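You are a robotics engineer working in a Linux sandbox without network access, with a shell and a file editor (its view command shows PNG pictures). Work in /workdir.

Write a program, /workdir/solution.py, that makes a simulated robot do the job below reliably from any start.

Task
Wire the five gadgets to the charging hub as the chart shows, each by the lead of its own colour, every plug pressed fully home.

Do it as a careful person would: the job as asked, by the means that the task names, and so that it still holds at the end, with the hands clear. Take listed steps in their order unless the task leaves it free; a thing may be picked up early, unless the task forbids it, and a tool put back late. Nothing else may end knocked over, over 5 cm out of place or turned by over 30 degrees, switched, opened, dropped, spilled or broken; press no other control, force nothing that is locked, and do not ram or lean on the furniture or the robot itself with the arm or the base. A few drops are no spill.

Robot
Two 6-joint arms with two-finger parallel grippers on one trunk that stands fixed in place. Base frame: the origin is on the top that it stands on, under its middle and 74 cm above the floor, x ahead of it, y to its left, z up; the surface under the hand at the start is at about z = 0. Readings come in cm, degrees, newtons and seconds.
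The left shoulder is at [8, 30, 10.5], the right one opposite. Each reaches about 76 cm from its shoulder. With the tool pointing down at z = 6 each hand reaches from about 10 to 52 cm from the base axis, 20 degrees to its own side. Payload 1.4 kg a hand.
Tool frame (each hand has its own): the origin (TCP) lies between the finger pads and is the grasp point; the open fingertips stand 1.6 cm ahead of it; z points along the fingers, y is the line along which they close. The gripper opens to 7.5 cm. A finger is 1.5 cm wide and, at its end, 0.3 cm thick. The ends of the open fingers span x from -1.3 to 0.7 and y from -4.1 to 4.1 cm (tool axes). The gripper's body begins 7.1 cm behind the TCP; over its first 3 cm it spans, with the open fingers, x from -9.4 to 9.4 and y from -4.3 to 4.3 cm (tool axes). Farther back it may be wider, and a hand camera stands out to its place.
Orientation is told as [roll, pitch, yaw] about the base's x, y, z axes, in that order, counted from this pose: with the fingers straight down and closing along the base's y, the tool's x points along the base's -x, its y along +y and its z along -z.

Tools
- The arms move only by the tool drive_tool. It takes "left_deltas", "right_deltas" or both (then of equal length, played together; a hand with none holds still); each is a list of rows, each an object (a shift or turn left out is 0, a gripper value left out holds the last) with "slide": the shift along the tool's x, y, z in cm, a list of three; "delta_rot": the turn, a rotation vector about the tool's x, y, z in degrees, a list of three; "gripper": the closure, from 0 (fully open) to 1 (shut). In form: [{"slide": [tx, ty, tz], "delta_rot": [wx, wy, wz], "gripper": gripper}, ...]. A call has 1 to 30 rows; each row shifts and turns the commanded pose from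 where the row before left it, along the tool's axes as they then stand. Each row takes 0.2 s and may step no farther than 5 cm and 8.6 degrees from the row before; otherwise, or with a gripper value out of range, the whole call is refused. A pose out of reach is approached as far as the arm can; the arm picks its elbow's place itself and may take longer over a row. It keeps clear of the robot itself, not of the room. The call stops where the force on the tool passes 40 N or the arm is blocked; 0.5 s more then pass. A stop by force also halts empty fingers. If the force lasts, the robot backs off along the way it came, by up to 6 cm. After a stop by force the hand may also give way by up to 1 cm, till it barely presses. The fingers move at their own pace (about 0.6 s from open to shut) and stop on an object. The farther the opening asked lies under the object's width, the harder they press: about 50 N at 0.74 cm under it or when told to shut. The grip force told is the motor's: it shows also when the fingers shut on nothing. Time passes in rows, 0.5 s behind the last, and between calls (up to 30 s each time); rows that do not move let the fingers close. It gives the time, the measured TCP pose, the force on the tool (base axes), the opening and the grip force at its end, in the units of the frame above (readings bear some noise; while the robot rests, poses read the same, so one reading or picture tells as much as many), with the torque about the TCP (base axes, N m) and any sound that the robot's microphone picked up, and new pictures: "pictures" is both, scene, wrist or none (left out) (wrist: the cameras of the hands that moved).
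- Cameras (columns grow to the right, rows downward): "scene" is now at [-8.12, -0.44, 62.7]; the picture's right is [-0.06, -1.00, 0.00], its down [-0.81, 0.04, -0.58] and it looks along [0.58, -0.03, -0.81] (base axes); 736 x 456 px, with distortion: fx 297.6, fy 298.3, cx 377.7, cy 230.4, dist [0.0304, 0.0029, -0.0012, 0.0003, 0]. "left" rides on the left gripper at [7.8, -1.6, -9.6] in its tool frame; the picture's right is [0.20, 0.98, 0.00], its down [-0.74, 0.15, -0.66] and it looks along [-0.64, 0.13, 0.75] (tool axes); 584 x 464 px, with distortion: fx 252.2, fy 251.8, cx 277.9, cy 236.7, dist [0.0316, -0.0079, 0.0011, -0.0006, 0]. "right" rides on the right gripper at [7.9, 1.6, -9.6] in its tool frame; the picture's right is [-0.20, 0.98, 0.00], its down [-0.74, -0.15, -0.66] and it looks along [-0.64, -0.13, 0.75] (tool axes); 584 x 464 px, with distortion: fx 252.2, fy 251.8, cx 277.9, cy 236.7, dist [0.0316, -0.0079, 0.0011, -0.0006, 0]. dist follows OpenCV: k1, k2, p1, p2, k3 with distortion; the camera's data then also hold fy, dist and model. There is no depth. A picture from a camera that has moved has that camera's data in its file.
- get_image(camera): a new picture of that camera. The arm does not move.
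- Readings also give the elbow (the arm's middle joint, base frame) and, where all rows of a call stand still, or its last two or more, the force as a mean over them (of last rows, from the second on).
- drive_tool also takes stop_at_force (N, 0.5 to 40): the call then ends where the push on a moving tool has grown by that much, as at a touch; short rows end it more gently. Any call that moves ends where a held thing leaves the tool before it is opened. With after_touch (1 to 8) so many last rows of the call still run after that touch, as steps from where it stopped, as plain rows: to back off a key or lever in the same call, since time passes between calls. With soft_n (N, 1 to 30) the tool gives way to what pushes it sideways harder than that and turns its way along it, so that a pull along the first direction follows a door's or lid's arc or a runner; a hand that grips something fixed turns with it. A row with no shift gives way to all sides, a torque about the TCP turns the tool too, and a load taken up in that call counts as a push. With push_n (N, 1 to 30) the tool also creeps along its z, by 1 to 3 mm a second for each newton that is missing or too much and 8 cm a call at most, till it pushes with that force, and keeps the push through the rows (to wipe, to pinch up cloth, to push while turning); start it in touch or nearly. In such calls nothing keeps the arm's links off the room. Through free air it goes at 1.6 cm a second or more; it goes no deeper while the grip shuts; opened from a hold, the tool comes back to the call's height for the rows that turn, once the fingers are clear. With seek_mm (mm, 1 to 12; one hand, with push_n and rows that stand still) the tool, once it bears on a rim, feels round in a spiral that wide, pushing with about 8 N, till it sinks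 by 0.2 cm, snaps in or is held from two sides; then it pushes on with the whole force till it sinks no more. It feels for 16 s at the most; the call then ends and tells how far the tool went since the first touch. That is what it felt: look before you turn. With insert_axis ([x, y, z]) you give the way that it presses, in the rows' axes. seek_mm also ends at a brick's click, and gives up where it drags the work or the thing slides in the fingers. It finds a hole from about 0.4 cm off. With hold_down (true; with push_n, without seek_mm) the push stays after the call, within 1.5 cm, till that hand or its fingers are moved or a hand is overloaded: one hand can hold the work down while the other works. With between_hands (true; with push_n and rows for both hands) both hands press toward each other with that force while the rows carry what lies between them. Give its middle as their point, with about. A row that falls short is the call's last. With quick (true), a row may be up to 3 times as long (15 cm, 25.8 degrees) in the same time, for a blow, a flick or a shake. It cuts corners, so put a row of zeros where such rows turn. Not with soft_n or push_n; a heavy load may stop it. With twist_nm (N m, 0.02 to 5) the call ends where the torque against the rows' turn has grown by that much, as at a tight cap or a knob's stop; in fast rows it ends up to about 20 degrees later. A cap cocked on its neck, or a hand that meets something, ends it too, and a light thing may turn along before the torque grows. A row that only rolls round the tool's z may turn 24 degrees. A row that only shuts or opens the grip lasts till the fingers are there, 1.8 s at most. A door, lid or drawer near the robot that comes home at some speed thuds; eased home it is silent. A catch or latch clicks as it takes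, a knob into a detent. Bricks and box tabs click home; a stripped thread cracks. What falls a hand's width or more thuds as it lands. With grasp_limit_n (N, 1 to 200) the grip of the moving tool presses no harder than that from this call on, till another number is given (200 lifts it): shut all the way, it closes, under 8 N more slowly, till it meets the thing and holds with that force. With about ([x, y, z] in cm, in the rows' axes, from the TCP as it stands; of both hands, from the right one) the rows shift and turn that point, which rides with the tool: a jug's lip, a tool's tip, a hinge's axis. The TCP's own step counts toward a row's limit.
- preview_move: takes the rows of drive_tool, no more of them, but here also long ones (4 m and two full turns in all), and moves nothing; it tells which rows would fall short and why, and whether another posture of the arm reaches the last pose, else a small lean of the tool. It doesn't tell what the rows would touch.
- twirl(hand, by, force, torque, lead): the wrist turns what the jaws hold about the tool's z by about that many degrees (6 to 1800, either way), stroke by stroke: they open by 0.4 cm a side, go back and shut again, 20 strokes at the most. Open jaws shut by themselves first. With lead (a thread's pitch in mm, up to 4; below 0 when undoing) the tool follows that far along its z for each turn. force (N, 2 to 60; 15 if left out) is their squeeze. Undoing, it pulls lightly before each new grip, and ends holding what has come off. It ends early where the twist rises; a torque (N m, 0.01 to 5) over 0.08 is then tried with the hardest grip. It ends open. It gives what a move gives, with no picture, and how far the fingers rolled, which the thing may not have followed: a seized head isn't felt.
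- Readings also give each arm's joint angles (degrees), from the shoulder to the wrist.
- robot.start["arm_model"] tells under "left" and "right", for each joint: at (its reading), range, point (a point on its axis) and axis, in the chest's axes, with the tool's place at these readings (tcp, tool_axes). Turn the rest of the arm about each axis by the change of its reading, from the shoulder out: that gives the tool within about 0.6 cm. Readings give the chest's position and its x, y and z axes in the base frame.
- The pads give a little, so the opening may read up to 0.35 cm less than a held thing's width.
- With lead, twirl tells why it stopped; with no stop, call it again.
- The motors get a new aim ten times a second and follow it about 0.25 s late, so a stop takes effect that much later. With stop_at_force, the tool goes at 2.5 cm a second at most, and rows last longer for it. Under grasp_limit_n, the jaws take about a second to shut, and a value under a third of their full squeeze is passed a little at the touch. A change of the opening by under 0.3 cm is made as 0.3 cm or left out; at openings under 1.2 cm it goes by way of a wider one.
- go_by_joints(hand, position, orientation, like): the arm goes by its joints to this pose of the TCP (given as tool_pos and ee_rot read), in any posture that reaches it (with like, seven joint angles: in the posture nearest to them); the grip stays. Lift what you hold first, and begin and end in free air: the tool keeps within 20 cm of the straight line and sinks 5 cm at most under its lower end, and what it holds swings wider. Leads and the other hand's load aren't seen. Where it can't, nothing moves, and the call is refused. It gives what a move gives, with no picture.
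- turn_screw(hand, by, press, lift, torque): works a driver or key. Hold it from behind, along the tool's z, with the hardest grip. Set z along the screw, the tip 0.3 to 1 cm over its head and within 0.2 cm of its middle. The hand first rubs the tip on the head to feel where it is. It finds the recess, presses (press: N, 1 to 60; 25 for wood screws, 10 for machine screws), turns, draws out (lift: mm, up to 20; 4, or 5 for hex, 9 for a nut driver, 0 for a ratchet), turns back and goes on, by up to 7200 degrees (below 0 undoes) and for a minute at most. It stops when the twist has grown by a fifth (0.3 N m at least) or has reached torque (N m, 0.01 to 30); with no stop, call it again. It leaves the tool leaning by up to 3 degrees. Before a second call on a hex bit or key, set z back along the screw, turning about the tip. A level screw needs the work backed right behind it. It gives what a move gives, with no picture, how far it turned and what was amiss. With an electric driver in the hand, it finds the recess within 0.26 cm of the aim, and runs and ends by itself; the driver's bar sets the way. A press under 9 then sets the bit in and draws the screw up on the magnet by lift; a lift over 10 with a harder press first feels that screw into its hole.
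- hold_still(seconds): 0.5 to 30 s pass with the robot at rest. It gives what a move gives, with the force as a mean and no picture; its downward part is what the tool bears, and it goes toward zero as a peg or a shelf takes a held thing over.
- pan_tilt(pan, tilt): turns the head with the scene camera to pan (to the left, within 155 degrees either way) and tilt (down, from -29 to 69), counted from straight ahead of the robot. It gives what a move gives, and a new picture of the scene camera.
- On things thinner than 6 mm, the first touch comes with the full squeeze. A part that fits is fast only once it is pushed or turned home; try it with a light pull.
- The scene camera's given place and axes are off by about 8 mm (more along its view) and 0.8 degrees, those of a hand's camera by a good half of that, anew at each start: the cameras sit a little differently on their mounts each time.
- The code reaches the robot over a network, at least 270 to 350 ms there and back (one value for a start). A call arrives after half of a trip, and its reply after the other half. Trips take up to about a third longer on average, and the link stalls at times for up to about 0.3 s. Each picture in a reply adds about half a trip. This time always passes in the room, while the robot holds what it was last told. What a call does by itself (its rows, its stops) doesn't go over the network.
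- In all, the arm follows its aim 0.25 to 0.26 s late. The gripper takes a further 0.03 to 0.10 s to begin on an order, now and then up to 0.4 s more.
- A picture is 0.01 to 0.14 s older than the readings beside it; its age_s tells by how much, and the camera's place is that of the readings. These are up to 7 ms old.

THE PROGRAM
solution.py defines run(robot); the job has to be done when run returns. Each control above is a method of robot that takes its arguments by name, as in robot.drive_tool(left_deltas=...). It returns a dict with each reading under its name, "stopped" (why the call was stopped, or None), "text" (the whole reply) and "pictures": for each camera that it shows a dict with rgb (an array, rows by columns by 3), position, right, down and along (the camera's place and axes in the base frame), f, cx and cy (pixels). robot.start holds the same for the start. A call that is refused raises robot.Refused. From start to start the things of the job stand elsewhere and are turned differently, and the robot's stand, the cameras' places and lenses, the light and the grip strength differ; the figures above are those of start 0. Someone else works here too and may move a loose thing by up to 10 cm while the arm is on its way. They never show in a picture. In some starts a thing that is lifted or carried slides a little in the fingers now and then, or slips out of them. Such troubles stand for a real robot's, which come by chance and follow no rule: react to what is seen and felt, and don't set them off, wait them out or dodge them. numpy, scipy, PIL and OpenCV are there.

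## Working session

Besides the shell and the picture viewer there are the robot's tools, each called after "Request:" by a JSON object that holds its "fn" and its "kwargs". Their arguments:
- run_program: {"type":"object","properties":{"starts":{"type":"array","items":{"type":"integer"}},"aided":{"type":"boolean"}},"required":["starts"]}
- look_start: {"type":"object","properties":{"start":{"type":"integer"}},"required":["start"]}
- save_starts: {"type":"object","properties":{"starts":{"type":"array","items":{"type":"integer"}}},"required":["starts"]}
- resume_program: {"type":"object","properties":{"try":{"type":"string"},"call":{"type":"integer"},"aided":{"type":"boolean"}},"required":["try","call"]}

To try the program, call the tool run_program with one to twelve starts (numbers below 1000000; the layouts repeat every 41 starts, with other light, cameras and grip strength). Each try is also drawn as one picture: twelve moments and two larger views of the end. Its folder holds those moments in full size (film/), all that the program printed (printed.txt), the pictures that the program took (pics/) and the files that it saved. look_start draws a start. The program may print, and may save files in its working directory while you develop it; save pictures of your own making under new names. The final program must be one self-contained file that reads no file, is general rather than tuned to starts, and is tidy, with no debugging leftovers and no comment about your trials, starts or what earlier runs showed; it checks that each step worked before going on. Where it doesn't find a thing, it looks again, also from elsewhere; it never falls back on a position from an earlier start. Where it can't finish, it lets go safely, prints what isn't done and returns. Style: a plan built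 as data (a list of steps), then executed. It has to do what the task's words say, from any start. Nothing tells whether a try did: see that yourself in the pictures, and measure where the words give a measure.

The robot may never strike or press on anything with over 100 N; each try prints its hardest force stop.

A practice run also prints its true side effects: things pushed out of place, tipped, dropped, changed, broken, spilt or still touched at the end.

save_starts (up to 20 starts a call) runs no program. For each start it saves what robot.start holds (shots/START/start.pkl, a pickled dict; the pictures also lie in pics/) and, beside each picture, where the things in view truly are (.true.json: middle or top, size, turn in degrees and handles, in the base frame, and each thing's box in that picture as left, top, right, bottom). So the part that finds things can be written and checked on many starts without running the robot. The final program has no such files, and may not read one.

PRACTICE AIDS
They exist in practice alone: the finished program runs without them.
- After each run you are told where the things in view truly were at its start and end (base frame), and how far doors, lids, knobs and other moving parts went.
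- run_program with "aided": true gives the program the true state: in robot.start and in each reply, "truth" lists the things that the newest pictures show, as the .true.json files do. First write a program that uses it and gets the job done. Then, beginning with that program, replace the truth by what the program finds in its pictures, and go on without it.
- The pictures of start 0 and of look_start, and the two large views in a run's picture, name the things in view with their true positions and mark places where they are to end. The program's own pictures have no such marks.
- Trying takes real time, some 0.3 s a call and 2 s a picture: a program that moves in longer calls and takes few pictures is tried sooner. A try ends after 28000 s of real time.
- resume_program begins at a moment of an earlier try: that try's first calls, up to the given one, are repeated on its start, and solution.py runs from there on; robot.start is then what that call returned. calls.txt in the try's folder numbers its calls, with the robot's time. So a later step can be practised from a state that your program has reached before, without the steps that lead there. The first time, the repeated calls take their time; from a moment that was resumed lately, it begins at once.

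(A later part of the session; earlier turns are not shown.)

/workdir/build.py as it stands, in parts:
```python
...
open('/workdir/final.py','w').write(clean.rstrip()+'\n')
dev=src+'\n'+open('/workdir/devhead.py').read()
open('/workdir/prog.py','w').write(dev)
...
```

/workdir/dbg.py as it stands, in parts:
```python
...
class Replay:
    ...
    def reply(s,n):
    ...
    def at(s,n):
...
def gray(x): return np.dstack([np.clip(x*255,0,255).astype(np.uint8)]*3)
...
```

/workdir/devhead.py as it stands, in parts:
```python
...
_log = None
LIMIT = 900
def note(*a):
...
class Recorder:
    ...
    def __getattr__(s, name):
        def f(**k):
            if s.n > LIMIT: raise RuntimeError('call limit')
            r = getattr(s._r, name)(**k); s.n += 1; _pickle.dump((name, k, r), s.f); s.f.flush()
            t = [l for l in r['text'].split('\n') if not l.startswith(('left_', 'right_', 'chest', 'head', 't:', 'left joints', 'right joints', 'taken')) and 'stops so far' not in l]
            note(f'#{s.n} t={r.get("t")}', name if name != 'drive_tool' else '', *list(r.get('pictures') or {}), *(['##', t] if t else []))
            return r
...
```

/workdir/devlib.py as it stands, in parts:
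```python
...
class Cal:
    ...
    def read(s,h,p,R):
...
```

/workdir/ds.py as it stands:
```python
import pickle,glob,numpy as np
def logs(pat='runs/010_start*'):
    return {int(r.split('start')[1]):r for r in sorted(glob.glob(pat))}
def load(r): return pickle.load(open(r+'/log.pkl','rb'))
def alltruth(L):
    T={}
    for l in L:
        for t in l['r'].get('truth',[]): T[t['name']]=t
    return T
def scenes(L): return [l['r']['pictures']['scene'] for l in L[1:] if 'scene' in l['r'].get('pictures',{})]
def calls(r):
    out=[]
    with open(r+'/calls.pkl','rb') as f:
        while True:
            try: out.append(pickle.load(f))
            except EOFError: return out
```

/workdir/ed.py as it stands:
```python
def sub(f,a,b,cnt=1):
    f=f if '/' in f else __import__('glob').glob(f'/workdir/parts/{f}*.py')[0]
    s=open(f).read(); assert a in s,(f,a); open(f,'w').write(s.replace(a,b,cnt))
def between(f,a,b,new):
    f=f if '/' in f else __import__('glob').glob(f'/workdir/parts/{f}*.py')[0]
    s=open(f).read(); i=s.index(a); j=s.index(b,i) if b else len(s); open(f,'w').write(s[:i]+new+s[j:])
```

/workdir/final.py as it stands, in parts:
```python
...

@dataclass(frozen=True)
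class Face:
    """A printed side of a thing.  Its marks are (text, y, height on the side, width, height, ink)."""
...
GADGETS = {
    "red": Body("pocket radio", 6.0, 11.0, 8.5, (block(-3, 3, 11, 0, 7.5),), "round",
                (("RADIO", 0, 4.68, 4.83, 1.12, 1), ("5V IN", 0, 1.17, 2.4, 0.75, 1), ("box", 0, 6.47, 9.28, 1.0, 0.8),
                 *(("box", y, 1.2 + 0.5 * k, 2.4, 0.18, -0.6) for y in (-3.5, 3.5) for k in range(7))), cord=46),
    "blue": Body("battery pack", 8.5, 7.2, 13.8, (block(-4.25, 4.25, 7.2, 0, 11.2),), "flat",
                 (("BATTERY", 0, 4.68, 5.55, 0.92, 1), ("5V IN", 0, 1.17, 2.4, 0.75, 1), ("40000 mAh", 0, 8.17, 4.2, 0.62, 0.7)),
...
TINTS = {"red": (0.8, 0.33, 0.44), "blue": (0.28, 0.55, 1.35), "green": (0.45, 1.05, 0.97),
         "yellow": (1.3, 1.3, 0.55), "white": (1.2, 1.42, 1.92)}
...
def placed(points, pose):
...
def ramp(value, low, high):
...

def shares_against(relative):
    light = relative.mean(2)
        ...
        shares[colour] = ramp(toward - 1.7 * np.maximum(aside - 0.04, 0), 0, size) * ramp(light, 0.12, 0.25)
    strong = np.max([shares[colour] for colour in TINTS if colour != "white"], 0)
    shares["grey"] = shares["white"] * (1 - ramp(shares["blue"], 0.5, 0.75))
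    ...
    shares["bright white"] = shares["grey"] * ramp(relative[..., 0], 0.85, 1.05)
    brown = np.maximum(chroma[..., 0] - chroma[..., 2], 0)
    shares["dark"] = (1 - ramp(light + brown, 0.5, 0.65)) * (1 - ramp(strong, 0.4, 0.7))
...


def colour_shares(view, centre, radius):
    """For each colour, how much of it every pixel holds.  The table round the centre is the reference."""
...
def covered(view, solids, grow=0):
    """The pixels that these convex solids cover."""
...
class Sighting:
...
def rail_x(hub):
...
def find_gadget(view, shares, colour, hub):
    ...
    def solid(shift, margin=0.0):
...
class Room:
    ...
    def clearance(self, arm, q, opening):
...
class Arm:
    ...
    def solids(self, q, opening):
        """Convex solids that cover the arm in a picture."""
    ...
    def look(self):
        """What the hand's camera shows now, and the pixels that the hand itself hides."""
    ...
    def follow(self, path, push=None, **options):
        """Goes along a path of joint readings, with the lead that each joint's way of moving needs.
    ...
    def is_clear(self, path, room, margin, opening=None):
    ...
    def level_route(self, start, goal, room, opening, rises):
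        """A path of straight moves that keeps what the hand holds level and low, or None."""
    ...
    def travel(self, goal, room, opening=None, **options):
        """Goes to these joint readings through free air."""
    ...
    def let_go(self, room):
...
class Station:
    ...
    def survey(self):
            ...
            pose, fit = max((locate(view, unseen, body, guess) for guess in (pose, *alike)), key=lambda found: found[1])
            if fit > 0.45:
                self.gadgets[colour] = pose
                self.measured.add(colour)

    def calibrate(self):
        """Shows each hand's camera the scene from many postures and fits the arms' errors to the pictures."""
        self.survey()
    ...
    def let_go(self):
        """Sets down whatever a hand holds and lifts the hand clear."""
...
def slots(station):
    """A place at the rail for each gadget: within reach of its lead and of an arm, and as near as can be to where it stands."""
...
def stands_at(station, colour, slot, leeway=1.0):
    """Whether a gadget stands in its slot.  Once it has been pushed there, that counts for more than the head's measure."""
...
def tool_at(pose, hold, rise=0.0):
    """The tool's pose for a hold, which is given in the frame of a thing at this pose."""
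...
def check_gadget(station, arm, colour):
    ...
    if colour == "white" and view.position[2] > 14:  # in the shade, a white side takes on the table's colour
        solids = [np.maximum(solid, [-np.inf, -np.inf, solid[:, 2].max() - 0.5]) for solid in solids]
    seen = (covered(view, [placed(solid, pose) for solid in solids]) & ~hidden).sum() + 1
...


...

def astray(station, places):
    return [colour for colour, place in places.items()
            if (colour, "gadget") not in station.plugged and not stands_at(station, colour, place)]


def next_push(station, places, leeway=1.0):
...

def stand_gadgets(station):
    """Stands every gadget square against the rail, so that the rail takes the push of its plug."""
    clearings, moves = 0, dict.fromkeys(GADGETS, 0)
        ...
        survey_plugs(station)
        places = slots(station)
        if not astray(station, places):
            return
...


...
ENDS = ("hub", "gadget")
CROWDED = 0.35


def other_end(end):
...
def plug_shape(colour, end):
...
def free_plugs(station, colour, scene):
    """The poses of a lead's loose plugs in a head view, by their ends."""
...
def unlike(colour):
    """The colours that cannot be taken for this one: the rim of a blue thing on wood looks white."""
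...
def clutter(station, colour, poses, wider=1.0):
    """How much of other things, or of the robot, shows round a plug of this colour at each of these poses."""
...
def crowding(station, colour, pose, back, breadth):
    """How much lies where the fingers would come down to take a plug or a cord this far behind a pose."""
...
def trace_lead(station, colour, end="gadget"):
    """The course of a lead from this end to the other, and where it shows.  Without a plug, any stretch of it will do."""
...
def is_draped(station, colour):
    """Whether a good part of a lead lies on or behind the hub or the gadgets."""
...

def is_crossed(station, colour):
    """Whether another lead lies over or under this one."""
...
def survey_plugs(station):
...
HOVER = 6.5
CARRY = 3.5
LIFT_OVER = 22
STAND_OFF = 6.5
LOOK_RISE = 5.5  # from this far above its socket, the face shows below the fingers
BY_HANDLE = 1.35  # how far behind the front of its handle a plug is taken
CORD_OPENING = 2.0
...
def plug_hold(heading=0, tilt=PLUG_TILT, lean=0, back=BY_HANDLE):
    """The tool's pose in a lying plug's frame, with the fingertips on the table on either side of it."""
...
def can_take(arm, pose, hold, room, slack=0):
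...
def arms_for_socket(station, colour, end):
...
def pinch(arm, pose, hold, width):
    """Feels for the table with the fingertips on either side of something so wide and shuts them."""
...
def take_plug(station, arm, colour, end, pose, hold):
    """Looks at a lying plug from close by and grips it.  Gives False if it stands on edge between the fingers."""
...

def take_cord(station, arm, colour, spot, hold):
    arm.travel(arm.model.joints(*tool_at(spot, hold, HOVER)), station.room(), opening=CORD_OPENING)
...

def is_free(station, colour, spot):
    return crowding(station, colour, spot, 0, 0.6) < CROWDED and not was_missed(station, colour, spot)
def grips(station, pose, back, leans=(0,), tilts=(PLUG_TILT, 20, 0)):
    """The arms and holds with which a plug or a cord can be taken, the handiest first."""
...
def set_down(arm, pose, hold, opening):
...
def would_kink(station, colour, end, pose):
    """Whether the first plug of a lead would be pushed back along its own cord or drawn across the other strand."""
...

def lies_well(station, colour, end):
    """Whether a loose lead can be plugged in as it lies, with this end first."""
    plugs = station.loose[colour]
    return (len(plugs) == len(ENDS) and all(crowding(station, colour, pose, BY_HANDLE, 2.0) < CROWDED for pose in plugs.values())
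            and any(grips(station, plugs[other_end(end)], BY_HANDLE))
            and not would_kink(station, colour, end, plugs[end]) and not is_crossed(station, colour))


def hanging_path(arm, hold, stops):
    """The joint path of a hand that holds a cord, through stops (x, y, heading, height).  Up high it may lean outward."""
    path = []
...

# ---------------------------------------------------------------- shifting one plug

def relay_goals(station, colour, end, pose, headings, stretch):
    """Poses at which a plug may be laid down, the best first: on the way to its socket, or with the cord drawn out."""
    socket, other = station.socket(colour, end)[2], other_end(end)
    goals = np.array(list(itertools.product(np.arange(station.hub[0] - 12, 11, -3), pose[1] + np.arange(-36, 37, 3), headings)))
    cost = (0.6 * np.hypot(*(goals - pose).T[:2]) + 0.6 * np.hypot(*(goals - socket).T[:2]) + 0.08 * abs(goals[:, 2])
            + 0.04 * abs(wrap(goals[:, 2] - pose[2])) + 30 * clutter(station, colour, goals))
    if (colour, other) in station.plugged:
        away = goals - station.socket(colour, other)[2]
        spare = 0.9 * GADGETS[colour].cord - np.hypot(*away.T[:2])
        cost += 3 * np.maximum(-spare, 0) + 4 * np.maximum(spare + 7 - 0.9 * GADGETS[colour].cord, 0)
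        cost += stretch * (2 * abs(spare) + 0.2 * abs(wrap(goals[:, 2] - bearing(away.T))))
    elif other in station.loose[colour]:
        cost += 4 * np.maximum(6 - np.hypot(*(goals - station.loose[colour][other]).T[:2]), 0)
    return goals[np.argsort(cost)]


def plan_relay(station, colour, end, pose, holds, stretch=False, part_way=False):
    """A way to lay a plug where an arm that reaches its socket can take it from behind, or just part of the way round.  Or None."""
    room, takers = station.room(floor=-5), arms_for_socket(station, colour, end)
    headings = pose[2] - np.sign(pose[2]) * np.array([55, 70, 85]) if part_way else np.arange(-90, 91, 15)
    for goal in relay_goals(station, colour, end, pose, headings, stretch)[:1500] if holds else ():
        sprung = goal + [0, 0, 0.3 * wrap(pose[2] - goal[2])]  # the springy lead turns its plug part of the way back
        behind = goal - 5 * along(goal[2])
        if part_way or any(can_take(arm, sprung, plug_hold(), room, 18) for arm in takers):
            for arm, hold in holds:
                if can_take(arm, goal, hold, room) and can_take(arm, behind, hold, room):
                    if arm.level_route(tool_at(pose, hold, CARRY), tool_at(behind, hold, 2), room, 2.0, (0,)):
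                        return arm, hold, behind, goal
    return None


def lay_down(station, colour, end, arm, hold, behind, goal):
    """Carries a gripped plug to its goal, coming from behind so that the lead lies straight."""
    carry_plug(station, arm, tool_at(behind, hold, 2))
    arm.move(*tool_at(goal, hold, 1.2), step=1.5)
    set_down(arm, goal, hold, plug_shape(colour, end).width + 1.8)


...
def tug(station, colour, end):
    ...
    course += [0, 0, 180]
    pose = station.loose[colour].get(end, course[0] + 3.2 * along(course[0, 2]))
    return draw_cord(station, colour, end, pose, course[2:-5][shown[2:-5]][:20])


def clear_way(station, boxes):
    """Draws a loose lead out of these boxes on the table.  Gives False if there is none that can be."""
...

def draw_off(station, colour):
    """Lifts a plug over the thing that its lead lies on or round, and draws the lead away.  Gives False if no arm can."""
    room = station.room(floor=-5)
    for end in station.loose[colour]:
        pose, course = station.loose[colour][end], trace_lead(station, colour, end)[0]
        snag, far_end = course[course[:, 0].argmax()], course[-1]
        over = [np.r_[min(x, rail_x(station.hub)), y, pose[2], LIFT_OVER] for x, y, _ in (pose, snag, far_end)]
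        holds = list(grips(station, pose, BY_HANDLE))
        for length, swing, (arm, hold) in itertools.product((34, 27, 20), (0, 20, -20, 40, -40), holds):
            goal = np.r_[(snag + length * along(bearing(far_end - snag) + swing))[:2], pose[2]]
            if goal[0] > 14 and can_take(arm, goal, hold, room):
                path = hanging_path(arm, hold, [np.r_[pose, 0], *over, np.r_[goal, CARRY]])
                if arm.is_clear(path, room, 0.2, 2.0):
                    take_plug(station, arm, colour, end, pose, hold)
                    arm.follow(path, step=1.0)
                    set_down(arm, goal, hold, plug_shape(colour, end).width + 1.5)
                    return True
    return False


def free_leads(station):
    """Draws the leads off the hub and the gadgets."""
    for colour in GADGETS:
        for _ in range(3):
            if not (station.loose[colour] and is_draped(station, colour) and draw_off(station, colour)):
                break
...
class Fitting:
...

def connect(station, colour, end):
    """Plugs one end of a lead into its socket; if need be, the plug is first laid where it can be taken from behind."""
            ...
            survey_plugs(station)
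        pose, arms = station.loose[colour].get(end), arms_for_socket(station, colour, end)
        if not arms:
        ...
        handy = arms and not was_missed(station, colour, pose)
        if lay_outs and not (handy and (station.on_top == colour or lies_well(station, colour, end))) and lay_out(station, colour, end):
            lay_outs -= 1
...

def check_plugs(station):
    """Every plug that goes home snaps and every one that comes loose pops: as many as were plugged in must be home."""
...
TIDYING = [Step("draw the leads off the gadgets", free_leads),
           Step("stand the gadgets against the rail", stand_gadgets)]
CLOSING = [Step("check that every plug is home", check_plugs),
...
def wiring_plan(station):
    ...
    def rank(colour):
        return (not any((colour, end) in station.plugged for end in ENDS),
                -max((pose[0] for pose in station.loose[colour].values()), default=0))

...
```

View /workdir/v/a.png

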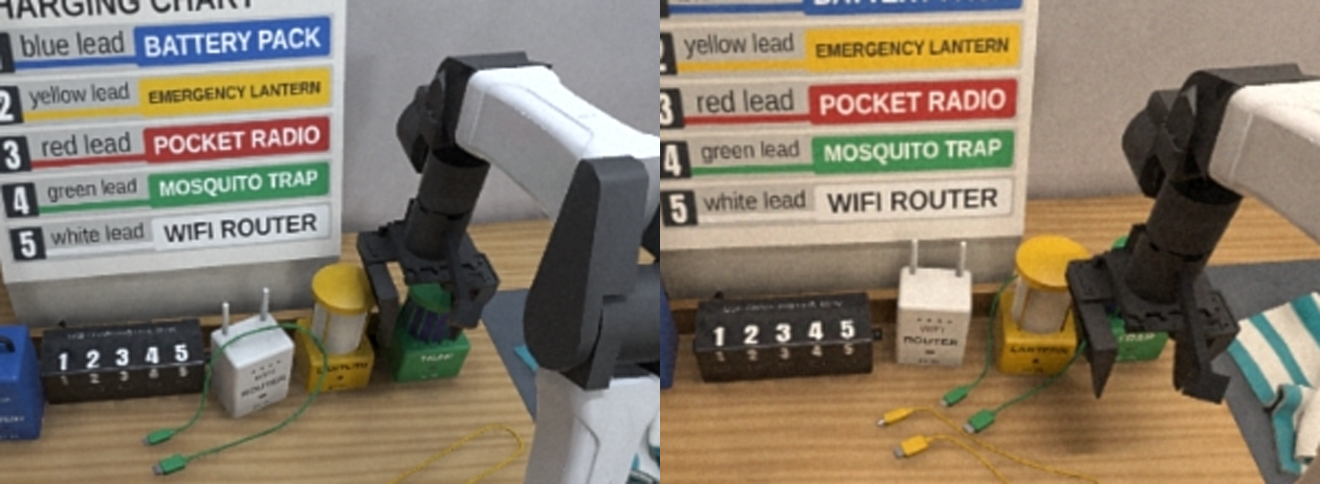

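```bash
cd /workdir && cp -r parts parts_026 && python3 - <<'E'
from ed import *
between('p8a','def take_cord(station, arm, colour, spot, hold):','def is_free(','''def look_at_cord(station, arm, colour, spot):
    """Where the hand's camera finds the cord that the head saw at this spot, and how high: one in the air seems farther off."""
    view, hidden = arm.look()
    cord = np.where(hidden, np.float32(0.3), ramp(colour_shares(view, spot, 14)[colour], 0.1, 0.6))
    seemed = np.r_[spot[:2], 0.2]
    toward_head = (station.scene[0].position - seemed) / station.scene[0].position[2]
    heights, asides, slants = np.array(list(itertools.product(np.arange(0, 6, 0.2), np.arange(-1, 1.05, 0.1), (-12, 0, 12)))).T
    places = seemed + np.outer(heights, toward_head) + np.outer(asides, along(spot[2] + 90))
    ways = np.array([along(spot[2] + slant) for slant in slants])
    shown = view.sample(places[:, None] + np.linspace(-0.8, 0.8, 9)[:, None] * ways[:, None], cord).mean(1)
    best = np.argmax(shown - 0.05 * heights - 0.2 * abs(asides))
    note("cord", places[best] - seemed, round(asides[best], 2), slants[best], round(float(shown[best]), 2), round(float(shown[30:33].max()), 2))  #DEV
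    return np.r_[places[best, :2], spot[2]], heights[best]


def take_cord(station, arm, colour, spot, hold):
    arm.travel(arm.model.joints(*tool_at(spot, hold, HOVER)), station.room(), opening=CORD_OPENING, look=True)
    station.misses.append((colour, spot))
    seen, height = look_at_cord(station, arm, colour, spot)
    pinch(arm, seen, (hold[0] + (height > 2) * (height - 0.4) * UP, hold[1]), 0.4)
    if not 0.015 < arm.opening < 0.35:
        raise Trouble(f"the fingers have not closed on the {colour} cord alone")
    station.misses.pop()


''')
between('p8a','def lies_well(','def hanging_path(','''def lies_well(station, colour, end):
    """Whether a loose lead can be plugged in as it lies, with this end first."""
    plugs = station.loose[colour]
    if len(plugs) < len(ENDS) or any(crowding(station, colour, pose, BY_HANDLE, 2.0) > CROWDED for pose in plugs.values()):
        return False
    return station.on_top == colour or (any(grips(station, plugs[other_end(end)], BY_HANDLE))
                                        and not would_kink(station, colour, end, plugs[end]) and not is_crossed(station, colour))


''')
sub('p8b','not (handy and (station.on_top == colour or lies_well(station, colour, end))) and','not (handy and lies_well(station, colour, end)) and')
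between('p8a','def relay_goals(','def lay_down(','''def relay_goals(station, colour, end, pose, headings, stretch):
    """Poses at which a plug may be laid down, the best first: on the way to its socket, or with the cord drawn out.

    Each comes with the angle through which the trailing cord would like to turn the plug.
    """
    socket, other = station.socket(colour, end)[2], other_end(end)
    goals = np.array(list(itertools.product(np.arange(station.hub[0] - 12, 11, -3), pose[1] + np.arange(-36, 37, 3), headings)))
    drawn = goals - pose + TRAIL * along(pose[2])
    strains = wrap(bearing(drawn.T) - goals[:, 2])
    cost = (0.6 * np.hypot(*(goals - pose).T[:2]) + 0.4 * np.hypot(*(goals - socket).T[:2]) + 0.05 * abs(goals[:, 2])
            + 0.001 * strains ** 2 + 0.5 * np.maximum(TRAIL - np.hypot(*drawn.T[:2]), 0) + 30 * clutter(station, colour, goals))
    if (colour, other) in station.plugged:
        away = goals - station.socket(colour, other)[2]
        spare = 0.9 * GADGETS[colour].cord - np.hypot(*away.T[:2])
        cost += 3 * np.maximum(-spare, 0) + 4 * np.maximum(spare + 7 - 0.9 * GADGETS[colour].cord, 0)
        cost += stretch * (2 * abs(spare) + 0.2 * abs(wrap(goals[:, 2] - bearing(away.T))))
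    elif other in station.loose[colour]:
        cost += 4 * np.maximum(6 - np.hypot(*(goals - station.loose[colour][other]).T[:2]), 0)
    order = np.argsort(cost)[:1500]
    return zip(goals[order], strains[order])


def plan_relay(station, colour, end, pose, holds, stretch=False, part_way=False):
    """A way to lay a plug where an arm that reaches its socket can take it from behind, or just part of the way round.  Or None."""
    room, takers = station.room(floor=-5), arms_for_socket(station, colour, end)
    headings = pose[2] - np.sign(pose[2]) * np.array([55, 70, 85]) if part_way else np.arange(-105, 106, 15)
    for goal, strain in relay_goals(station, colour, end, pose, headings, stretch) if holds else ():
        behind = goal - 5 * along(goal[2])
        if part_way or any(can_take(arm, goal + [0, 0, 0.55 * strain], plug_hold(), room, 8 + 0.25 * abs(strain)) for arm in takers):
            for arm, hold in holds:
                if can_take(arm, goal, hold, room) and can_take(arm, behind, hold, room):
                    if arm.level_route(tool_at(pose, hold, CARRY), tool_at(behind, hold, 2), room, 2.0, (0,)):
                        return arm, hold, behind, goal
    return None


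''')
sub('p8a','''# ---------------------------------------------------------------- shifting one plug
''','''# ---------------------------------------------------------------- shifting one plug

TRAIL = 12.0  # a cord this far behind its plug hardly follows when the plug is shifted

''')
sub('p8a','''    pose = station.loose[colour].get(end, course[0] + 3.2 * along(course[0, 2]))
''','''    pose = station.loose[colour].get(end, course[0] + 3.2 * along(course[0, 2]))
    if (colour, other_end(end)) in station.plugged:  # a pull on that strand would drag what it is plugged into
        anchored = trace_lead(station, colour, other_end(end))[0][:len(course) // 3]
        shown &= np.linalg.norm(course[:, None, :2] - anchored[:, :2], axis=2).min(1) > 1.5
''')
between('p8a','def draw_off(','def free_leads(','''def draw_off(station, colour):
    """Lifts a plug round the thing that its lead is caught on and lays the lead along the table.  Gives False if no arm can."""
    room = station.room(floor=-5)
    for end, pose in station.loose[colour].items():
        course = trace_lead(station, colour, end)[0]
        snag, far_end = course[course[:, 0].argmax()], course[-1]
        halfway, wide = (pose + far_end + 2 * snag) / 4, 8 * along(bearing(course[0] - far_end))
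        side = np.sign(far_end[1] - snag[1])
        holds = list(grips(station, pose, BY_HANDLE))
        for top, ahead, back, (arm, hold) in itertools.product((42, 34, 26), (14, 8, 20), (20, 24, 17), holds):
            goal = np.array([station.hub[0] - back, far_end[1] + side * ahead, 85 * side])
            stops = [np.r_[min(x, rail_x(station.hub)), y, pose[2], height] for (x, y, _), height
                     in ((pose, 0), (pose, 12), (halfway + wide, LIFT_OVER), (snag, LIFT_OVER), (halfway - wide, top))]
            if can_take(arm, goal, hold, room):
                path = hanging_path(arm, hold, [*stops, np.r_[goal - 16 * along(goal[2]), top], np.r_[goal, CARRY]])
                if arm.is_clear(path, room, 0.2, 2.0):
                    note("DRAW OFF", colour, end, pose, snag, far_end, goal, arm.hand, top, hold[1][:, 2])  #DEV
                    take_plug(station, arm, colour, end, pose, hold)
                    arm.follow(path, step=1.0)
                    set_down(arm, goal, hold, plug_shape(colour, end).width + 1.5)
                    return True
    return False


''')
sub('p7','''def astray(station, places):
    return [colour for colour, place in places.items()
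            if (colour, "gadget") not in station.plugged and not stands_at(station, colour, place)]
''','''def astray(station, places):
    """The gadgets that are not in their slots.  One that has its plug counts only if it stands well out from the rail."""
    return [colour for colour, place in places.items() if not stands_at(station, colour, place)
            and ((colour, "gadget") not in station.plugged or station.gadgets[colour][0] < place[0] - 4)]
''')
sub('p6','''            if fit > 0.45:
                self.gadgets[colour] = pose
                self.measured.add(colour)
''','''            if fit > 0.45:
                self.gadgets[colour] = pose
                self.measured.add(colour)
            elif fit > 0.3:  # enough to tell the face from a blank side
                self.gadgets[colour][2] += 90 * round((pose[2] - self.gadgets[colour][2]) / 90)
''')
E
python3 - <<'E'
s=open('/workdir/devhead.py').read()
s=s.replace("r = getattr(s._r, name)(**k); s.n += 1; _pickle.dump((name, k, r), s.f); s.f.flush()","""r = getattr(s._r, name)(**k); s.n += 1
            if s.f.tell() > 30e6: s.f.close(); s.f = open(f'calls{s.n:05d}.pkl', 'wb')
            _pickle.dump((name, k, r), s.f); s.f.flush()""").replace("LIMIT = 900","LIMIT = 1000")
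open('/workdir/devhead.py','w').write(s)
s=open('/workdir/ds.py').read()
s=s[:s.index('def calls')]+'''def calls(r):
    out=[]
    for p in sorted(glob.glob(r+'/calls*.pkl')):
        with open(p,'rb') as f:
            while True:
                try: out.append(pickle.load(f))
                except EOFError: break
    return out
'''
open('/workdir/ds.py','w').write(s)
E
grep -n "def bearing\|def wrap\|def along" -A3 parts/p1*.py; grep -n "def sample" -A14 parts/p2*.py; python3 build.py dev; cat fake.py | head -40; cat t_dr.py; df -h /workdir | tail -1
```

```text
37:def wrap(angle):
38-    return (angle + 180) % 360 - 180
39-
40-
41:def along(heading):
42-    return rz(heading)[:, 0]
43-
44-
45:def bearing(vector):
46-    return np.degrees(np.arctan2(vector[1], vector[0]))
47-
48-
40:    def sample(self, points, image=None, outside=0):
41-        """The picture (or a map laid over it) at a grid of points."""
42-        pixels = self.project(points).astype(np.float32)
43-        return cv2.remap(self.rgb if image is None else image, pixels, None, cv2.INTER_LINEAR,
44-                         borderMode=cv2.BORDER_CONSTANT, borderValue=(outside,) * 4)
45-
46-    def shows(self, points, border=0):
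47-        pixels = self.project(points)
48-        return ((pixels >= border) & (pixels < np.array(self.rgb.shape[1::-1]) - border)).all(-1)
49-
50-
51-def plane_grid(origin, across, down, across_steps, down_steps):
52-    return origin + across_steps[None, :, None] * across + down_steps[:, None, None] * down
53-
54-
"dry run: perfect kinematic robot, head pictures from a logged start"
import sys,pickle,numpy as np,prog,time
from prog import *
from ds import *
class Fake:
    class Refused(Exception): pass
    def __init__(s,L):
        s.start=L[0]['r']; s.S=scenes(L); s.r=dict(s.start); s.pose={h:read_pose(s.r,h) for h in SIDE}; s.q={h:read_joints(s.r,h) for h in SIDE}; s.t=0
    def pan_tilt(s,pan,tilt): s.t+=1; return dict(s.r,text='',stopped=None,pictures={'scene':s.S[0] if tilt<40 else s.S[-1]},t=s.t)
    def drive_tool(s,pictures='none',**k):
        for h in SIDE:
            for row in k.get(h+'_deltas',[]):
                p,R=s.pose[h]; sl=np.array(row.get('slide',[0,0,0.])); dr=row.get('delta_rot',[0,0,0.]); assert np.linalg.norm(sl)<5 and np.linalg.norm(dr)<8.6,row
                s.pose[h]=p,R=p+R@sl,R@turn(dr); s.t+=.2
                s.q[h]=least_squares(lambda q:np.r_[forward(h,q)[0]-p,turn_vector(forward(h,q)[1].T@R),(q-s.q[h])*.003],s.q[h],max_nfev=8).x
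                if 'gripper' in row: s.r[h+'_width']=7.5*(1-row['gripper'])
            q=s.q[h]; g=SIDE[h]; s.r[h+'_joint angles']=[-g*q[0],q[1],0,q[2],q[3],90-g*q[4],-g*q[5]]
        s.t+=.9
        return dict(s.r,text='',stopped=None,pictures={h:s.start['pictures'][h] for h in SIDE} if pictures!='none' else {},t=round(s.t,1))
if __name__=='__main__':
    for st in map(int,sys.argv[1:]):
        t=time.process_time(); f=Fake(load(logs()[st])); run(Recorder(f)); print(st,f.t,time.process_time()-t,f.q)
import cv2,glob,numpy as np,json
from dbg import mont
ims=[]
for s in (4,23,32):
    for f in sorted(glob.glob(f'shots/{s}/pics/*.png')):
        im=cv2.imread(f)
        if 'scene' in f: im=cv2.resize(im[60:330,200:600],None,fx=2,fy=2,interpolation=cv2.INTER_CUBIC); cv2.putText(im,str(s),(5,20),0,.7,(0,0,255),2); ims.append(im)
        elif 'right' in f: ims.append(im)
mont(ims,'v/a.png',2,1)
/dev/vda        252G  3.0G   79G   4% /
```

```bash
cd /workdir && ls runs/026_start155/state*.pkl | sort -V | head -3; cat > t_d2.py <<'E'
from t_len import *
import time
prog.note=lambda *a:print(*a)
R=Replay('021_start103'); base=R.at(R.snaps[-1])
for run,pose,snag,far in (('026_start155',[34.73,-15.86,121.51],[57.93,-30.8,463],[41.4,-17.75,508]),('025_start146',[32.54,.81,107.85],[52,-22,463],[38.5,-2.2,508])):
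    st=restore(base,sorted(glob.glob(f'runs/{run}/state4?.pkl'))[0]); pose=np.array(pose)
    st.loose={'green':{'hub':pose}}
    prog.trace_lead=lambda *a:(np.array([pose-3.2*along(pose[2]),snag,far]),None)
    def stop(*a): raise StopIteration
    prog.take_plug=stop; t=time.time()
    try: print(prog.draw_off(st,'green'))
    except StopIteration: pass
    print(time.time()-t)
E
python3 t_d2.py; cat > t_d3.py <<'E'
from t_len import *
import time
R=Replay('021_start103'); st=scene(R,R.snaps[1]+1)
print(st.hub,st.gadgets)
for c in GADGETS:
    for e,p in st.loose[c].items():
        t=time.time(); holds=list(itertools.islice(grips(st,p,BY_HANDLE,(0,9,-9)),8)); pl=plan_relay(st,c,e,p,holds)
        print(c,e,p,pl and (pl[3],pl[0].hand),round(time.time()-t,1))
prog.note=lambda *a:print(*a)
sc=st.scene; loose=st.loose
for n,c in R.pics():
    if c=='scene': continue
    st.reply=R.reply(n); arm=st.arms[c=='right']
    if arm.pose[0][2]>16: continue
    for col in GADGETS:
        co,sh=trace_lead(st,col); d=np.hypot(*(co[:,:2]-arm.pose[0][:2]).T); k=d.argmin()
        if d[k]<5: t=time.time(); print(n,col,co[k],end=' '); look_at_cord(st,arm,col,co[k])
print(time.time()-t)
E
python3 t_d3.py
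```

```text
runs/026_start155/state8.pkl
runs/026_start155/state42.pkl
runs/026_start155/state59.pkl
False
0.9665477275848389
DRAW OFF green hub [ 32.54   0.81 107.85] [ 52. -22. 463.] [ 38.5  -2.2 508. ] [27.3 11.8 85. ] left 42 [-0.67  0.   -0.74]
0.059578657150268555
[47.16 -5.54  0.  ] {'red': array([45.98, 23.15, -8.46]), 'blue': array([45.98,  9.19, 13.5 ]), 'white': array([ 48.  , -22.15,   0.21]), 'yellow': array([ 42.69, -32.66,  -0.95]), 'green': array([ 43.19, -43.7 ,   9.57])}
red hub [21.58 28.69 59.24] (array([32.16, 28.69,  0.  ]), 'left') 0.1
red gadget [25.3  26.   50.73] (array([29.16, 26.  , 45.  ]), 'left') 0.1
blue hub [32.22 24.13 80.82] (array([29.16, 27.13, 75.  ]), 'right') 0.1
blue gadget [36.59 23.06 75.  ] (array([35.16, 29.06, 45.  ]), 'left') 0.1
white hub [32.99  0.49 76.29] (array([32.16,  3.49, 30.  ]), 'right') 0.1
white gadget [37.28 -0.69 71.88] (array([35.16,  5.31, 60.  ]), 'right') 0.1
yellow hub [ 15.48 -22.46  92.37] None 0.0
yellow gadget [ 19.97 -22.03  93.6 ] (array([ 29.16, -25.03,  45.  ]), 'right') 0.1
green hub [ 36.18 -12.46  96.17] (array([29.16, -3.46, 75.  ]), 'left') 0.1
green gadget [ 40.59 -12.08  95.32] None 0.0
17 blue [31.59 20.43 75.  ] cord [0. 0. 0.] -0.0 -12.0 1.0 1.0
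30 white [ 29.72 -16.98 134.88] cord [0. 0. 0.] -0.0 -12.0 1.0 1.0
31 green [ 33.1  -28.22  68.32] cord [0. 0. 0.] -0.0 0.0 1.0 1.0
40 blue [ 35.76  19.97 255.  ] cord [0. 0. 0.] -0.0 0.0 1.0 1.0
49 green [ 31.41 -31.83  77.32] cord [-0.1   0.02  0.  ] 0.1 -12.0 1.0 0.94
77 blue [ 34.28  11.11 264.  ] cord [-0.2   0.02  0.  ] -0.2 -12.0 1.0 0.44
0.6430771350860596
```

```bash
cd /workdir && python3 - <<'E'
from ed import *
sub('p8a','np.arange(-1, 1.05, 0.1), (-12, 0, 12)))).T','np.arange(-1, 1.05, 0.1), (0, 0.2, -0.2)))).T')
sub('p8a','    ways = np.array([along(spot[2] + slant) for slant in slants])\n','    ways = along(spot[2]) + np.outer(slants, along(spot[2] + 90))\n')
E
python3 build.py dev; cat >> t_d2.py <<'E'
st=restore(base,'runs/026_start155/state42.pkl'); pose,snag,far_end=map(np.array,([34.73,-15.86,121.51],[57.93,-30.8,463],[41.4,-17.75,508])); room=st.room(floor=-5)
print(st.gadgets)
for pose,far_end in ((pose,far_end),(np.array([38.4,-13.5,123.4]),np.array([36.4,-18.6,0]))):
  halfway, wide = (pose + far_end + 2 * snag) / 4, 8 * along(bearing(pose-3.2*along(pose[2]) - far_end))
  for arm,hold in grips(st,pose,BY_HANDLE):
    top=34; goal=np.array([27,-4,85.])
    stops = [np.r_[min(x, rail_x(st.hub)), y, pose[2], height] for (x, y, _), height in ((pose, 0), (pose, 12), (halfway + wide, LIFT_OVER), (snag, LIFT_OVER), (halfway - wide, top))]+[np.r_[goal - 16 * along(goal[2]), top], np.r_[goal, CARRY]]
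    print(arm.hand,hold[1][:,2],can_take(arm,goal,hold,room),[(p:=hanging_path(arm,hold,[a,b])) and round(min(room.clearance(arm,q,2) for q in p),1) for a,b in zip(stops,stops[1:])])
  print(np.array(stops))
E
python3 t_d2.py; grep -n "LIMITS\|RANGE" parts/p1*.py | head
```

```text
False
0.980757474899292
DRAW OFF green hub [ 32.54   0.81 107.85] [ 52. -22. 463.] [ 38.5  -2.2 508. ] [27.3 11.8 85. ] left 42 [-0.67  0.   -0.74]
0.058817148208618164
{'red': array([47.24, 33.39, -5.19]), 'blue': array([47.57, 21.45, -1.7 ]), 'white': array([ 47.43, -12.66,  -8.93]), 'yellow': array([ 45.92, -24.65,  -7.44]), 'green': array([ 47.01, -35.41,  -0.33])}
left [-0.67  0.   -0.74] True [np.float64(4.1), np.float64(4.1), np.float64(-1.5), np.float64(0.0), np.float64(9.1), np.float64(8.5)]
right [-0.67  0.   -0.74] False [np.float64(4.1), np.float64(4.2), np.float64(6.9), np.float64(8.6), None, None]
right [ 0.  0. -1.] True [np.float64(1.7), np.float64(3.5), None, None, np.float64(14.2), np.float64(8.5)]
[[ 34.73 -15.86 121.51   0.  ]
 [ 34.73 -15.86 121.51  12.  ]
 [ 40.11 -25.13 121.51  22.  ]
 [ 51.3  -30.8  121.51  22.  ]
 [ 51.3  -22.48 121.51  34.  ]
 [ 25.61 -19.94  85.    34.  ]
 [ 27.    -4.    85.     3.5 ]]
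left [-0.67  0.   -0.74] True [np.float64(0.9), np.float64(0.8), np.float64(-1.5), np.float64(-0.1), np.float64(9.1), np.float64(8.5)]
right [-0.67  0.   -0.74] False [np.float64(0.9), np.float64(1.0), np.float64(6.8), np.float64(8.6), None, None]
[[ 38.4  -13.5  123.4    0.  ]
 [ 38.4  -13.5  123.4   12.  ]
 [ 51.3  -19.09 123.4   22.  ]
 [ 51.3  -30.8  123.4   22.  ]
 [ 40.94 -27.76 123.4   34.  ]
 [ 25.61 -19.94  85.    34.  ]
 [ 27.    -4.    85.     3.5 ]]
```

```bash
cd /workdir && python3 - <<'E'
from ed import *
between('p8a','        for top, ahead, back, (arm, hold) in itertools.product((42','            if can_take(arm, goal, hold, room):\n                path = hanging_path(arm, hold, [*stops','''        for top, ahead, back, heading, (arm, hold) in itertools.product((42, 32), (14, 8, 20), (20, 24), (pose[2], 85 * side), holds):
            goal = np.array([station.hub[0] - back, far_end[1] + side * ahead, 85 * side])
            stops = [np.r_[pose, 0], np.r_[pose, 12]] + [
                np.r_[min(x, rail_x(station.hub)), y, heading, share * top]
                for (x, y, _), share in ((halfway + wide, 0.6), (snag, 0.72), (halfway - wide, 1))]
''')
sub('p8a','LIFT_OVER = 22\n','')
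E
python3 build.py dev; python3 t_d2.py 2>&1 | head -4
```

```text
DRAW OFF green hub [ 34.73 -15.86 121.51] [ 57.93 -30.8  463.  ] [ 41.4  -17.75 508.  ] [27.15 -3.75 85.  ] right 32 [ 0.  0. -1.]
0.35329246520996094
DRAW OFF green hub [ 32.54   0.81 107.85] [ 52. -22. 463.] [ 38.5  -2.2 508. ] [27.3 11.8 85. ] left 42 [-0.67  0.   -0.74]
0.05730772018432617
```

```bash
cd /workdir && python3 - <<'E'
from ed import *
sub('p8a','''def is_crossed(''','''def is_arched(station, colour):
    """Whether a lead arches over the top of another gadget."""
    view, _, shares = station.scene
    tops = [placed(top_of(GADGETS[name].solids[-1]), station.gadgets[name]) for name in unlike(colour)]
    note("arched", colour, (shares[colour + " cord"][covered(view, tops)] > 0.5).sum())  #DEV
    return (shares[colour + " cord"][covered(view, tops)] > 0.5).sum() > 25 and is_draped(station, colour)


def is_crossed(''')
sub('p3','''@dataclass(frozen=True)
class Face:''','''def top_of(solid):
    return np.maximum(solid, [-np.inf, -np.inf, solid[:, 2].max() - 0.5])


@dataclass(frozen=True)
class Face:''')
sub('p7','[np.maximum(solid, [-np.inf, -np.inf, solid[:, 2].max() - 0.5]) for solid in solids]','[top_of(solid) for solid in solids]')
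E
python3 build.py dev; cat > t_d4.py <<'E'
from t_len import *
prog.note=lambda *a:print(*a)
R=Replay('021_start103'); base=R.at(R.snaps[-1]); ims=[]
for run,s in (('026_start155',32),('025_start146',23)):
    st=restore(base,sorted(glob.glob(f'runs/{run}/state4?.pkl'))[0])
    p=pickle.load(open(f'shots/{s}/start.pkl','rb'))['pictures']['scene']; view=View(p,HeadModel().camera(p)); sh=colour_shares(view,st.hub-[15,0,0],25)
    for c in ('white','yellow'): st.gadgets[c]=find_gadget(view,sh,c,st.hub)
    print(st.gadgets)
    st.scene=view,np.zeros(view.rgb.shape[:2],bool),sh; st.loose={c:free_plugs(st,c,st.scene) if c=='green' else {} for c in GADGETS}
    print(is_arched(st,'green'),is_draped(st,'green'))
    tops = covered(view,[placed(top_of(GADGETS[name].solids[-1]), st.gadgets[name]) for name in unlike('green')])
    g=gray(sh['green cord']); g[...,2]=tops*120
    ims.append(cv2.resize(g[40:260,280:580],None,fx=2,fy=2))
cv2.imwrite('v/a.png',np.hstack(ims))
E
python3 t_d4.py
```

```text
{'red': array([47.24, 33.39, -5.19]), 'blue': array([47.57, 21.45, -1.7 ]), 'white': array([ 17.72,  38.69, 121.97]), 'yellow': array([ 48.67, -24.67,   3.92]), 'green': array([ 47.01, -35.41,  -0.33])}
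  plugs green [([37.2, -15.6, 121.1], 1.0, 1.93), ([41.1, -13.2, 123.0], 0.71, 1.48)]
arched green 0
False True
{'red': array([41.93, 31.26, 10.92]), 'blue': array([40.65, 18.08, -3.09]), 'white': array([ 44.99, -11.06,  21.88]), 'yellow': array([ 47.19, -21.88,   2.82]), 'green': array([ 45.41, -33.21,   0.15])}
  plugs green [([33.7, 1.1, 109.0], 1.0, 1.95), ([37.9, 2.4, 107.7], 0.8, 1.63)]
arched green 11
False True
```

View /workdir/v/a.png

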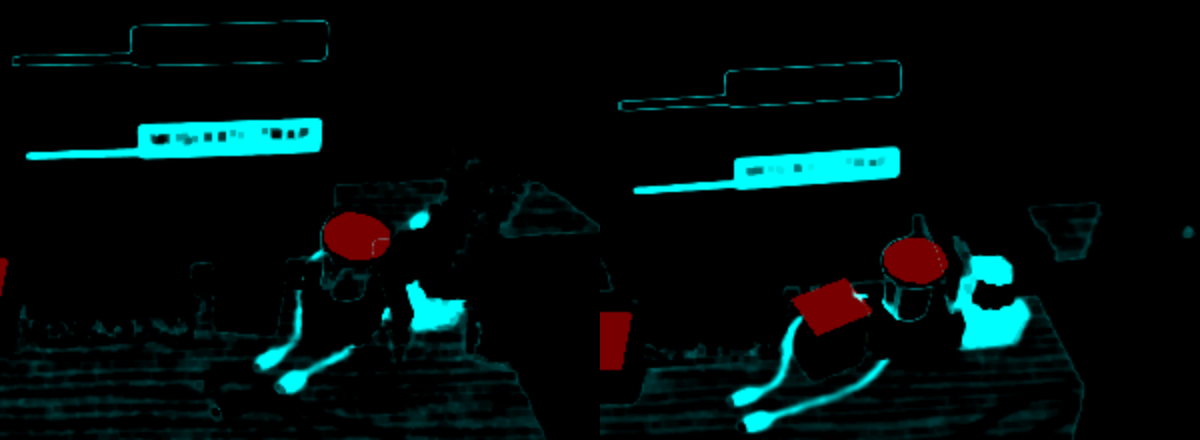

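```bash
cd /workdir && python3 - <<'E'
from ed import *
between('p8a','def is_arched(','def is_crossed(','''def is_arched(station, colour):
    """Whether a lead arches over another gadget, so that it tinges that gadget's top."""
    view, tinged = station.scene[0], 0
    for name in unlike(colour):
        top = view.rgb[covered(view, [placed(top_of(GADGETS[name].solids[-1]) * [0.8, 0.8, 1], station.gadgets[name])])]
        tinge = np.divide(TINTS[colour], TINTS[name])
        tinge -= tinge.mean()
        if len(top):
            tinged = max(tinged, (top / (np.median(top, 0) + 1) @ tinge > 0.3 * tinge @ tinge).sum())
    note("arched", colour, tinged)  #DEV
    return tinged > 15 and is_draped(station, colour)


''')
between('p8a','def free_leads(',None,'''def is_begun(station, colour):
    return any((colour, end) in station.plugged for end in ENDS)


def free_leads(station):
    """Draws off the leads that are caught round the hub or a gadget."""
    for colour in GADGETS:
        for _ in range(3):
            if is_begun(station, colour) or not is_draped(station, colour) or is_arched(station, colour) or not draw_off(station, colour):
                break
            survey_plugs(station)
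''')
between('p8b','def connect(','        pose, arms = station.loose[colour].get(end)','''def make_ready(station, colour, end):
    """Looks round and, if this socket is out of place or out of reach, stands its gadget or all of them against the rail."""
    survey_plugs(station)
    for colours in ([colour], GADGETS):
        moved = end == "gadget" and not stands_at(station, colour, slots(station)[colour], 1.5)
        if moved or not arms_for_socket(station, colour, end):
            with contextlib.suppress(Trouble):
                stand_gadgets(station, colours)
            station.let_go()
            survey_plugs(station)


def connect(station, colour, end):
    """Plugs one end of a lead into its socket; if need be, the plug is first laid where it can be taken from behind."""
    lay_outs = 0 if is_begun(station, colour) or is_arched(station, colour) else 2
    for _ in range(6):
        make_ready(station, colour, end)
''')
sub('p8b','''def check_plugs(''','''def connect_arched(station):
    """Plugs in the leads that arch over a gadget as they lie.  Once it is down, the arch would roll the plug onto its edge."""
    for colour in GADGETS:
        if not is_begun(station, colour) and is_arched(station, colour):
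            stand_gadgets(station, [colour])
            connect(station, colour, "gadget")


def check_plugs(''')
sub('p7','''def stand_gadgets(station):
    """Stands every gadget square against the rail, so that the rail takes the push of its plug."""''','''def stand_gadgets(station, colours=tuple(GADGETS)):
    """Stands gadgets square against the rail, so that the rail takes the push of their plugs."""''')
sub('p7','''        places = slots(station)
        note("slots"''','''        places = {colour: place for colour, place in slots(station).items() if colour in colours}
        note("slots"''')
sub('p9','''           Step("stand the gadgets against the rail", stand_gadgets)]''','''           Step("plug in the leads that arch over a gadget", connect_arched),
           Step("stand the gadgets against the rail", stand_gadgets)]''')
sub('p9','''        return (not any((colour, end) in station.plugged for end in ENDS),
                -max((pose[0] for pose in station.loose[colour].values()), default=0))''','''        return not is_begun(station, colour), -max((pose[0] for pose in station.loose[colour].values()), default=0)''')
E
python3 build.py dev; python3 t_d4.py; cat > t_d5.py <<'E'
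from t_len import *
for r in sorted(glob.glob('runs/021_*')):
    if not os.path.exists(r+'/calls.pkl'): continue
    prog.note=lambda *a:None
    R=Replay(r[5:])
    try: st=scene(R,R.snaps[1]+1)
    except Exception as e: print(r,repr(e)); continue
    prog.note=lambda *a:print(*a[1:],end=' ')
    print([(is_arched(st,c),bool(is_draped(st,c))) for c in GADGETS].count((False,False)))
E
python3 t_d5.py
```

```text
{'red': array([47.24, 33.39, -5.19]), 'blue': array([47.57, 21.45, -1.7 ]), 'white': array([ 17.72,  38.69, 121.97]), 'yellow': array([ 48.67, -24.67,   3.92]), 'green': array([ 47.01, -35.41,  -0.33])}
  plugs green [([37.2, -15.6, 121.1], 1.0, 1.93), ([41.1, -13.2, 123.0], 0.71, 1.48)]
arched green 90
True True
{'red': array([41.93, 31.26, 10.92]), 'blue': array([40.65, 18.08, -3.09]), 'white': array([ 44.99, -11.06,  21.88]), 'yellow': array([ 47.19, -21.88,   2.82]), 'green': array([ 45.41, -33.21,   0.15])}
  plugs green [([33.7, 1.1, 109.0], 1.0, 1.95), ([37.9, 2.4, 107.7], 0.8, 1.63)]
arched green 137
True True
red 119 blue 43 white 30 yellow 0 green 72 5
red 120 blue 32 white 21 yellow 0 green 74 5
red 143 blue 35 white 24 yellow 0 green 77 5
red 116 blue 38 white 29 yellow 0 green 74 5
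red 162 blue 36 white 20 yellow 0 green 87 5
red 116 blue 33 white 21 yellow 0 green 68 5
red 102 blue 11 white 4 yellow 0 green 43 5
red 110 blue 27 white 22 yellow 0 green 65 5
red 131 blue 22 white 14 yellow 0 green 65 5
```

```bash
cd /workdir && python3 - <<'E'
from ed import *
between('p3','def shares_against(','    strong = np.max(','''def tint_share(relative, tint):
    """How much of a tint there is in these pixels; both are given as multiples of the ground's colour."""
    light = relative.mean(-1)
    chroma = (relative - light[..., None]) / (light[..., None] + 0.03)
    direction = np.array(tint, np.float32) / np.float32(np.mean(tint)) - 1
    size = np.linalg.norm(direction)
    toward = chroma @ (direction / size)
    aside = np.sqrt(np.maximum((chroma ** 2).sum(-1) - toward ** 2, 0))
    return ramp(toward - 1.7 * np.maximum(aside - 0.04, 0), 0, size) * ramp(light, 0.12, 0.25)


def shares_against(relative):
    light = relative.mean(2)
    shares = {colour: tint_share(relative, tint) for colour, tint in TINTS.items()}
''')
sub('p3','brown = np.maximum(chroma[..., 0] - chroma[..., 2], 0)','brown = np.maximum(relative[..., 0] - relative[..., 2], 0) / (light + 0.03)')
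between('p8a','        tinge = np.divide(','    note("arched"','''        if len(top):
            tinged = max(tinged, (tint_share(top / (np.median(top, 0) + 1), np.divide(TINTS[colour], TINTS[name])) > 0.25).sum())
''')
E
python3 build.py dev; python3 t_d4.py | grep -v "{"; python3 t_d5.py
```

```text
  plugs green [([37.2, -15.6, 121.1], 1.0, 1.93), ([41.1, -13.2, 123.0], 0.71, 1.48)]
arched green 77
True True
  plugs green [([33.7, 1.1, 109.0], 1.0, 1.95), ([37.9, 2.4, 107.7], 0.8, 1.63)]
arched green 69
True True
red 1 blue 40 white 70 yellow 38 green 46 5
red 1 blue 30 white 76 yellow 42 green 46 5
red 0 blue 31 white 96 yellow 20 green 38 5
red 0 blue 36 white 75 yellow 37 green 39 5
red 12 blue 29 white 109 yellow 60 green 32 5
red 1 blue 32 white 75 yellow 33 green 44 5
red 0 blue 9 white 45 yellow 29 green 14 5
red 0 blue 27 white 63 yellow 4 green 30 5
red 0 blue 38 white 90 yellow 31 green 47 5
```

```bash
cd /workdir && python3 - <<'E'
from ed import *
sub('p8a','''    for name in unlike(colour):
        top = view''','''    for name in unlike(colour) & PLAIN_TOPS:
        top = view''')
sub('p8a','CROWDED = 0.35\n','CROWDED = 0.35\nPLAIN_TOPS = {"white", "yellow", "green"}\n')
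E
python3 build.py dev; sed -i "s/for c in ('white','yellow'): st.gadgets/for c in ('white','yellow')[s==32:]: st.gadgets/" t_d4.py; python3 t_d4.py | grep -v "{"; python3 t_d5.py
```

```text
  plugs green [([37.2, -15.6, 121.1], 1.0, 1.93), ([41.1, -13.2, 123.0], 0.71, 1.48)]
arched green 61
True True
  plugs green [([33.7, 1.1, 109.0], 1.0, 1.95), ([37.9, 2.4, 107.7], 0.8, 1.63)]
arched green 21
True True
red 1 blue 40 white 70 yellow 0 green 46 5
red 0 blue 30 white 72 yellow 0 green 46 5
red 0 blue 31 white 96 yellow 0 green 38 5
red 0 blue 36 white 73 yellow 0 green 39 5
red 0 blue 29 white 109 yellow 0 green 32 5
red 0 blue 32 white 67 yellow 0 green 44 5
red 0 blue 9 white 45 yellow 0 green 13 5
red 0 blue 27 white 63 yellow 0 green 30 5
red 0 blue 13 white 90 yellow 0 green 47 5
```

```bash
cd /workdir && cat > t_d6.py <<'E'
from t_len import *
R=Replay('021_start103'); st=scene(R,R.snaps[1]+1); view=st.scene[0]; im=view.rgb[...,::-1].copy(); im2=im.copy()
for name in ('white','yellow'):
    m=covered(view, [placed(top_of(GADGETS[name].solids[-1]) * [0.8, 0.8, 1], st.gadgets[name])]); top=view.rgb[m]
    s=tint_share(top / (np.median(top, 0) + 1), np.divide(TINTS['green'], TINTS[name])); print(name,(s>.25).sum(),np.median(top,0),top[s>.25][:5])
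    im2[m]=np.where((s>.25)[:,None],[255,0,255],top[:,::-1]//2)
cv2.imwrite('v/a.png',cv2.resize(np.hstack([im[100:220,380:560],im2[100:220,380:560]]),None,fx=3,fy=3))
E
python3 t_d6.py
```

```text
white 0 [213. 210. 210.] []
yellow 46 [220. 178.  49.] [[225 188  83]
 [224 188  83]
 [228 190  88]
 [226 189  89]
 [225 189  88]]
```

```bash
cd /workdir && python3 - <<'E'
from ed import *
sub('p8a','PLAIN_TOPS = {"white", "yellow", "green"}\n','')
between('p8a','def is_arched(','def is_crossed(','''def is_arched(station, colour):
    """Whether a lead arches over the router.  Only on that white top can a cord be made out."""
    view = station.scene[0]
    top = view.rgb[covered(view, [placed(top_of(GADGETS["white"].solids[0]) * [0.85, 0.85, 1], station.gadgets["white"])])]
    if colour == "white" or not len(top):
        return False
    tinged = tint_share(top / (np.median(top, 0) + 1), np.divide(TINTS[colour], TINTS["white"])) > 0.2
    if tinged.any(): note("arched", colour, tinged.sum())  #DEV
    return tinged.sum() > 8 and is_draped(station, colour)


''')
E
python3 build.py dev; python3 t_d4.py | grep -v "{"; python3 t_d5.py; python3 - <<'E'
import ast,builtins
src=open('/workdir/final.py').read(); t=ast.parse(src)
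names={n.id for n in ast.walk(t) if isinstance(n,ast.Name) and isinstance(n.ctx,ast.Load)}
defs={n.id for n in ast.walk(t) if isinstance(n,ast.Name) and not isinstance(n.ctx,ast.Load)}|{n.name for n in ast.walk(t) if isinstance(n,(ast.FunctionDef,ast.ClassDef,ast.ExceptHandler))}|{n.arg for n in ast.walk(t) if isinstance(n,ast.arg)}|{(a.asname or a.name) for n in ast.walk(t) if isinstance(n,(ast.Import,ast.ImportFrom)) for a in n.names}
print('undefined',names-defs-set(dir(builtins)))
E
```

```text
  plugs green [([37.2, -15.6, 121.1], 1.0, 1.93), ([41.1, -13.2, 123.0], 0.71, 1.48)]
False True
  plugs green [([33.7, 1.1, 109.0], 1.0, 1.95), ([37.9, 2.4, 107.7], 0.8, 1.63)]
arched green 25
True True
5
5
5
5
5
5
5
5
5
undefined set()
```

```bash
cd /workdir && sed -i 's/LIMIT = 1000/LIMIT = 800/' devhead.py && python3 build.py dev
```

```text
(no output)
```

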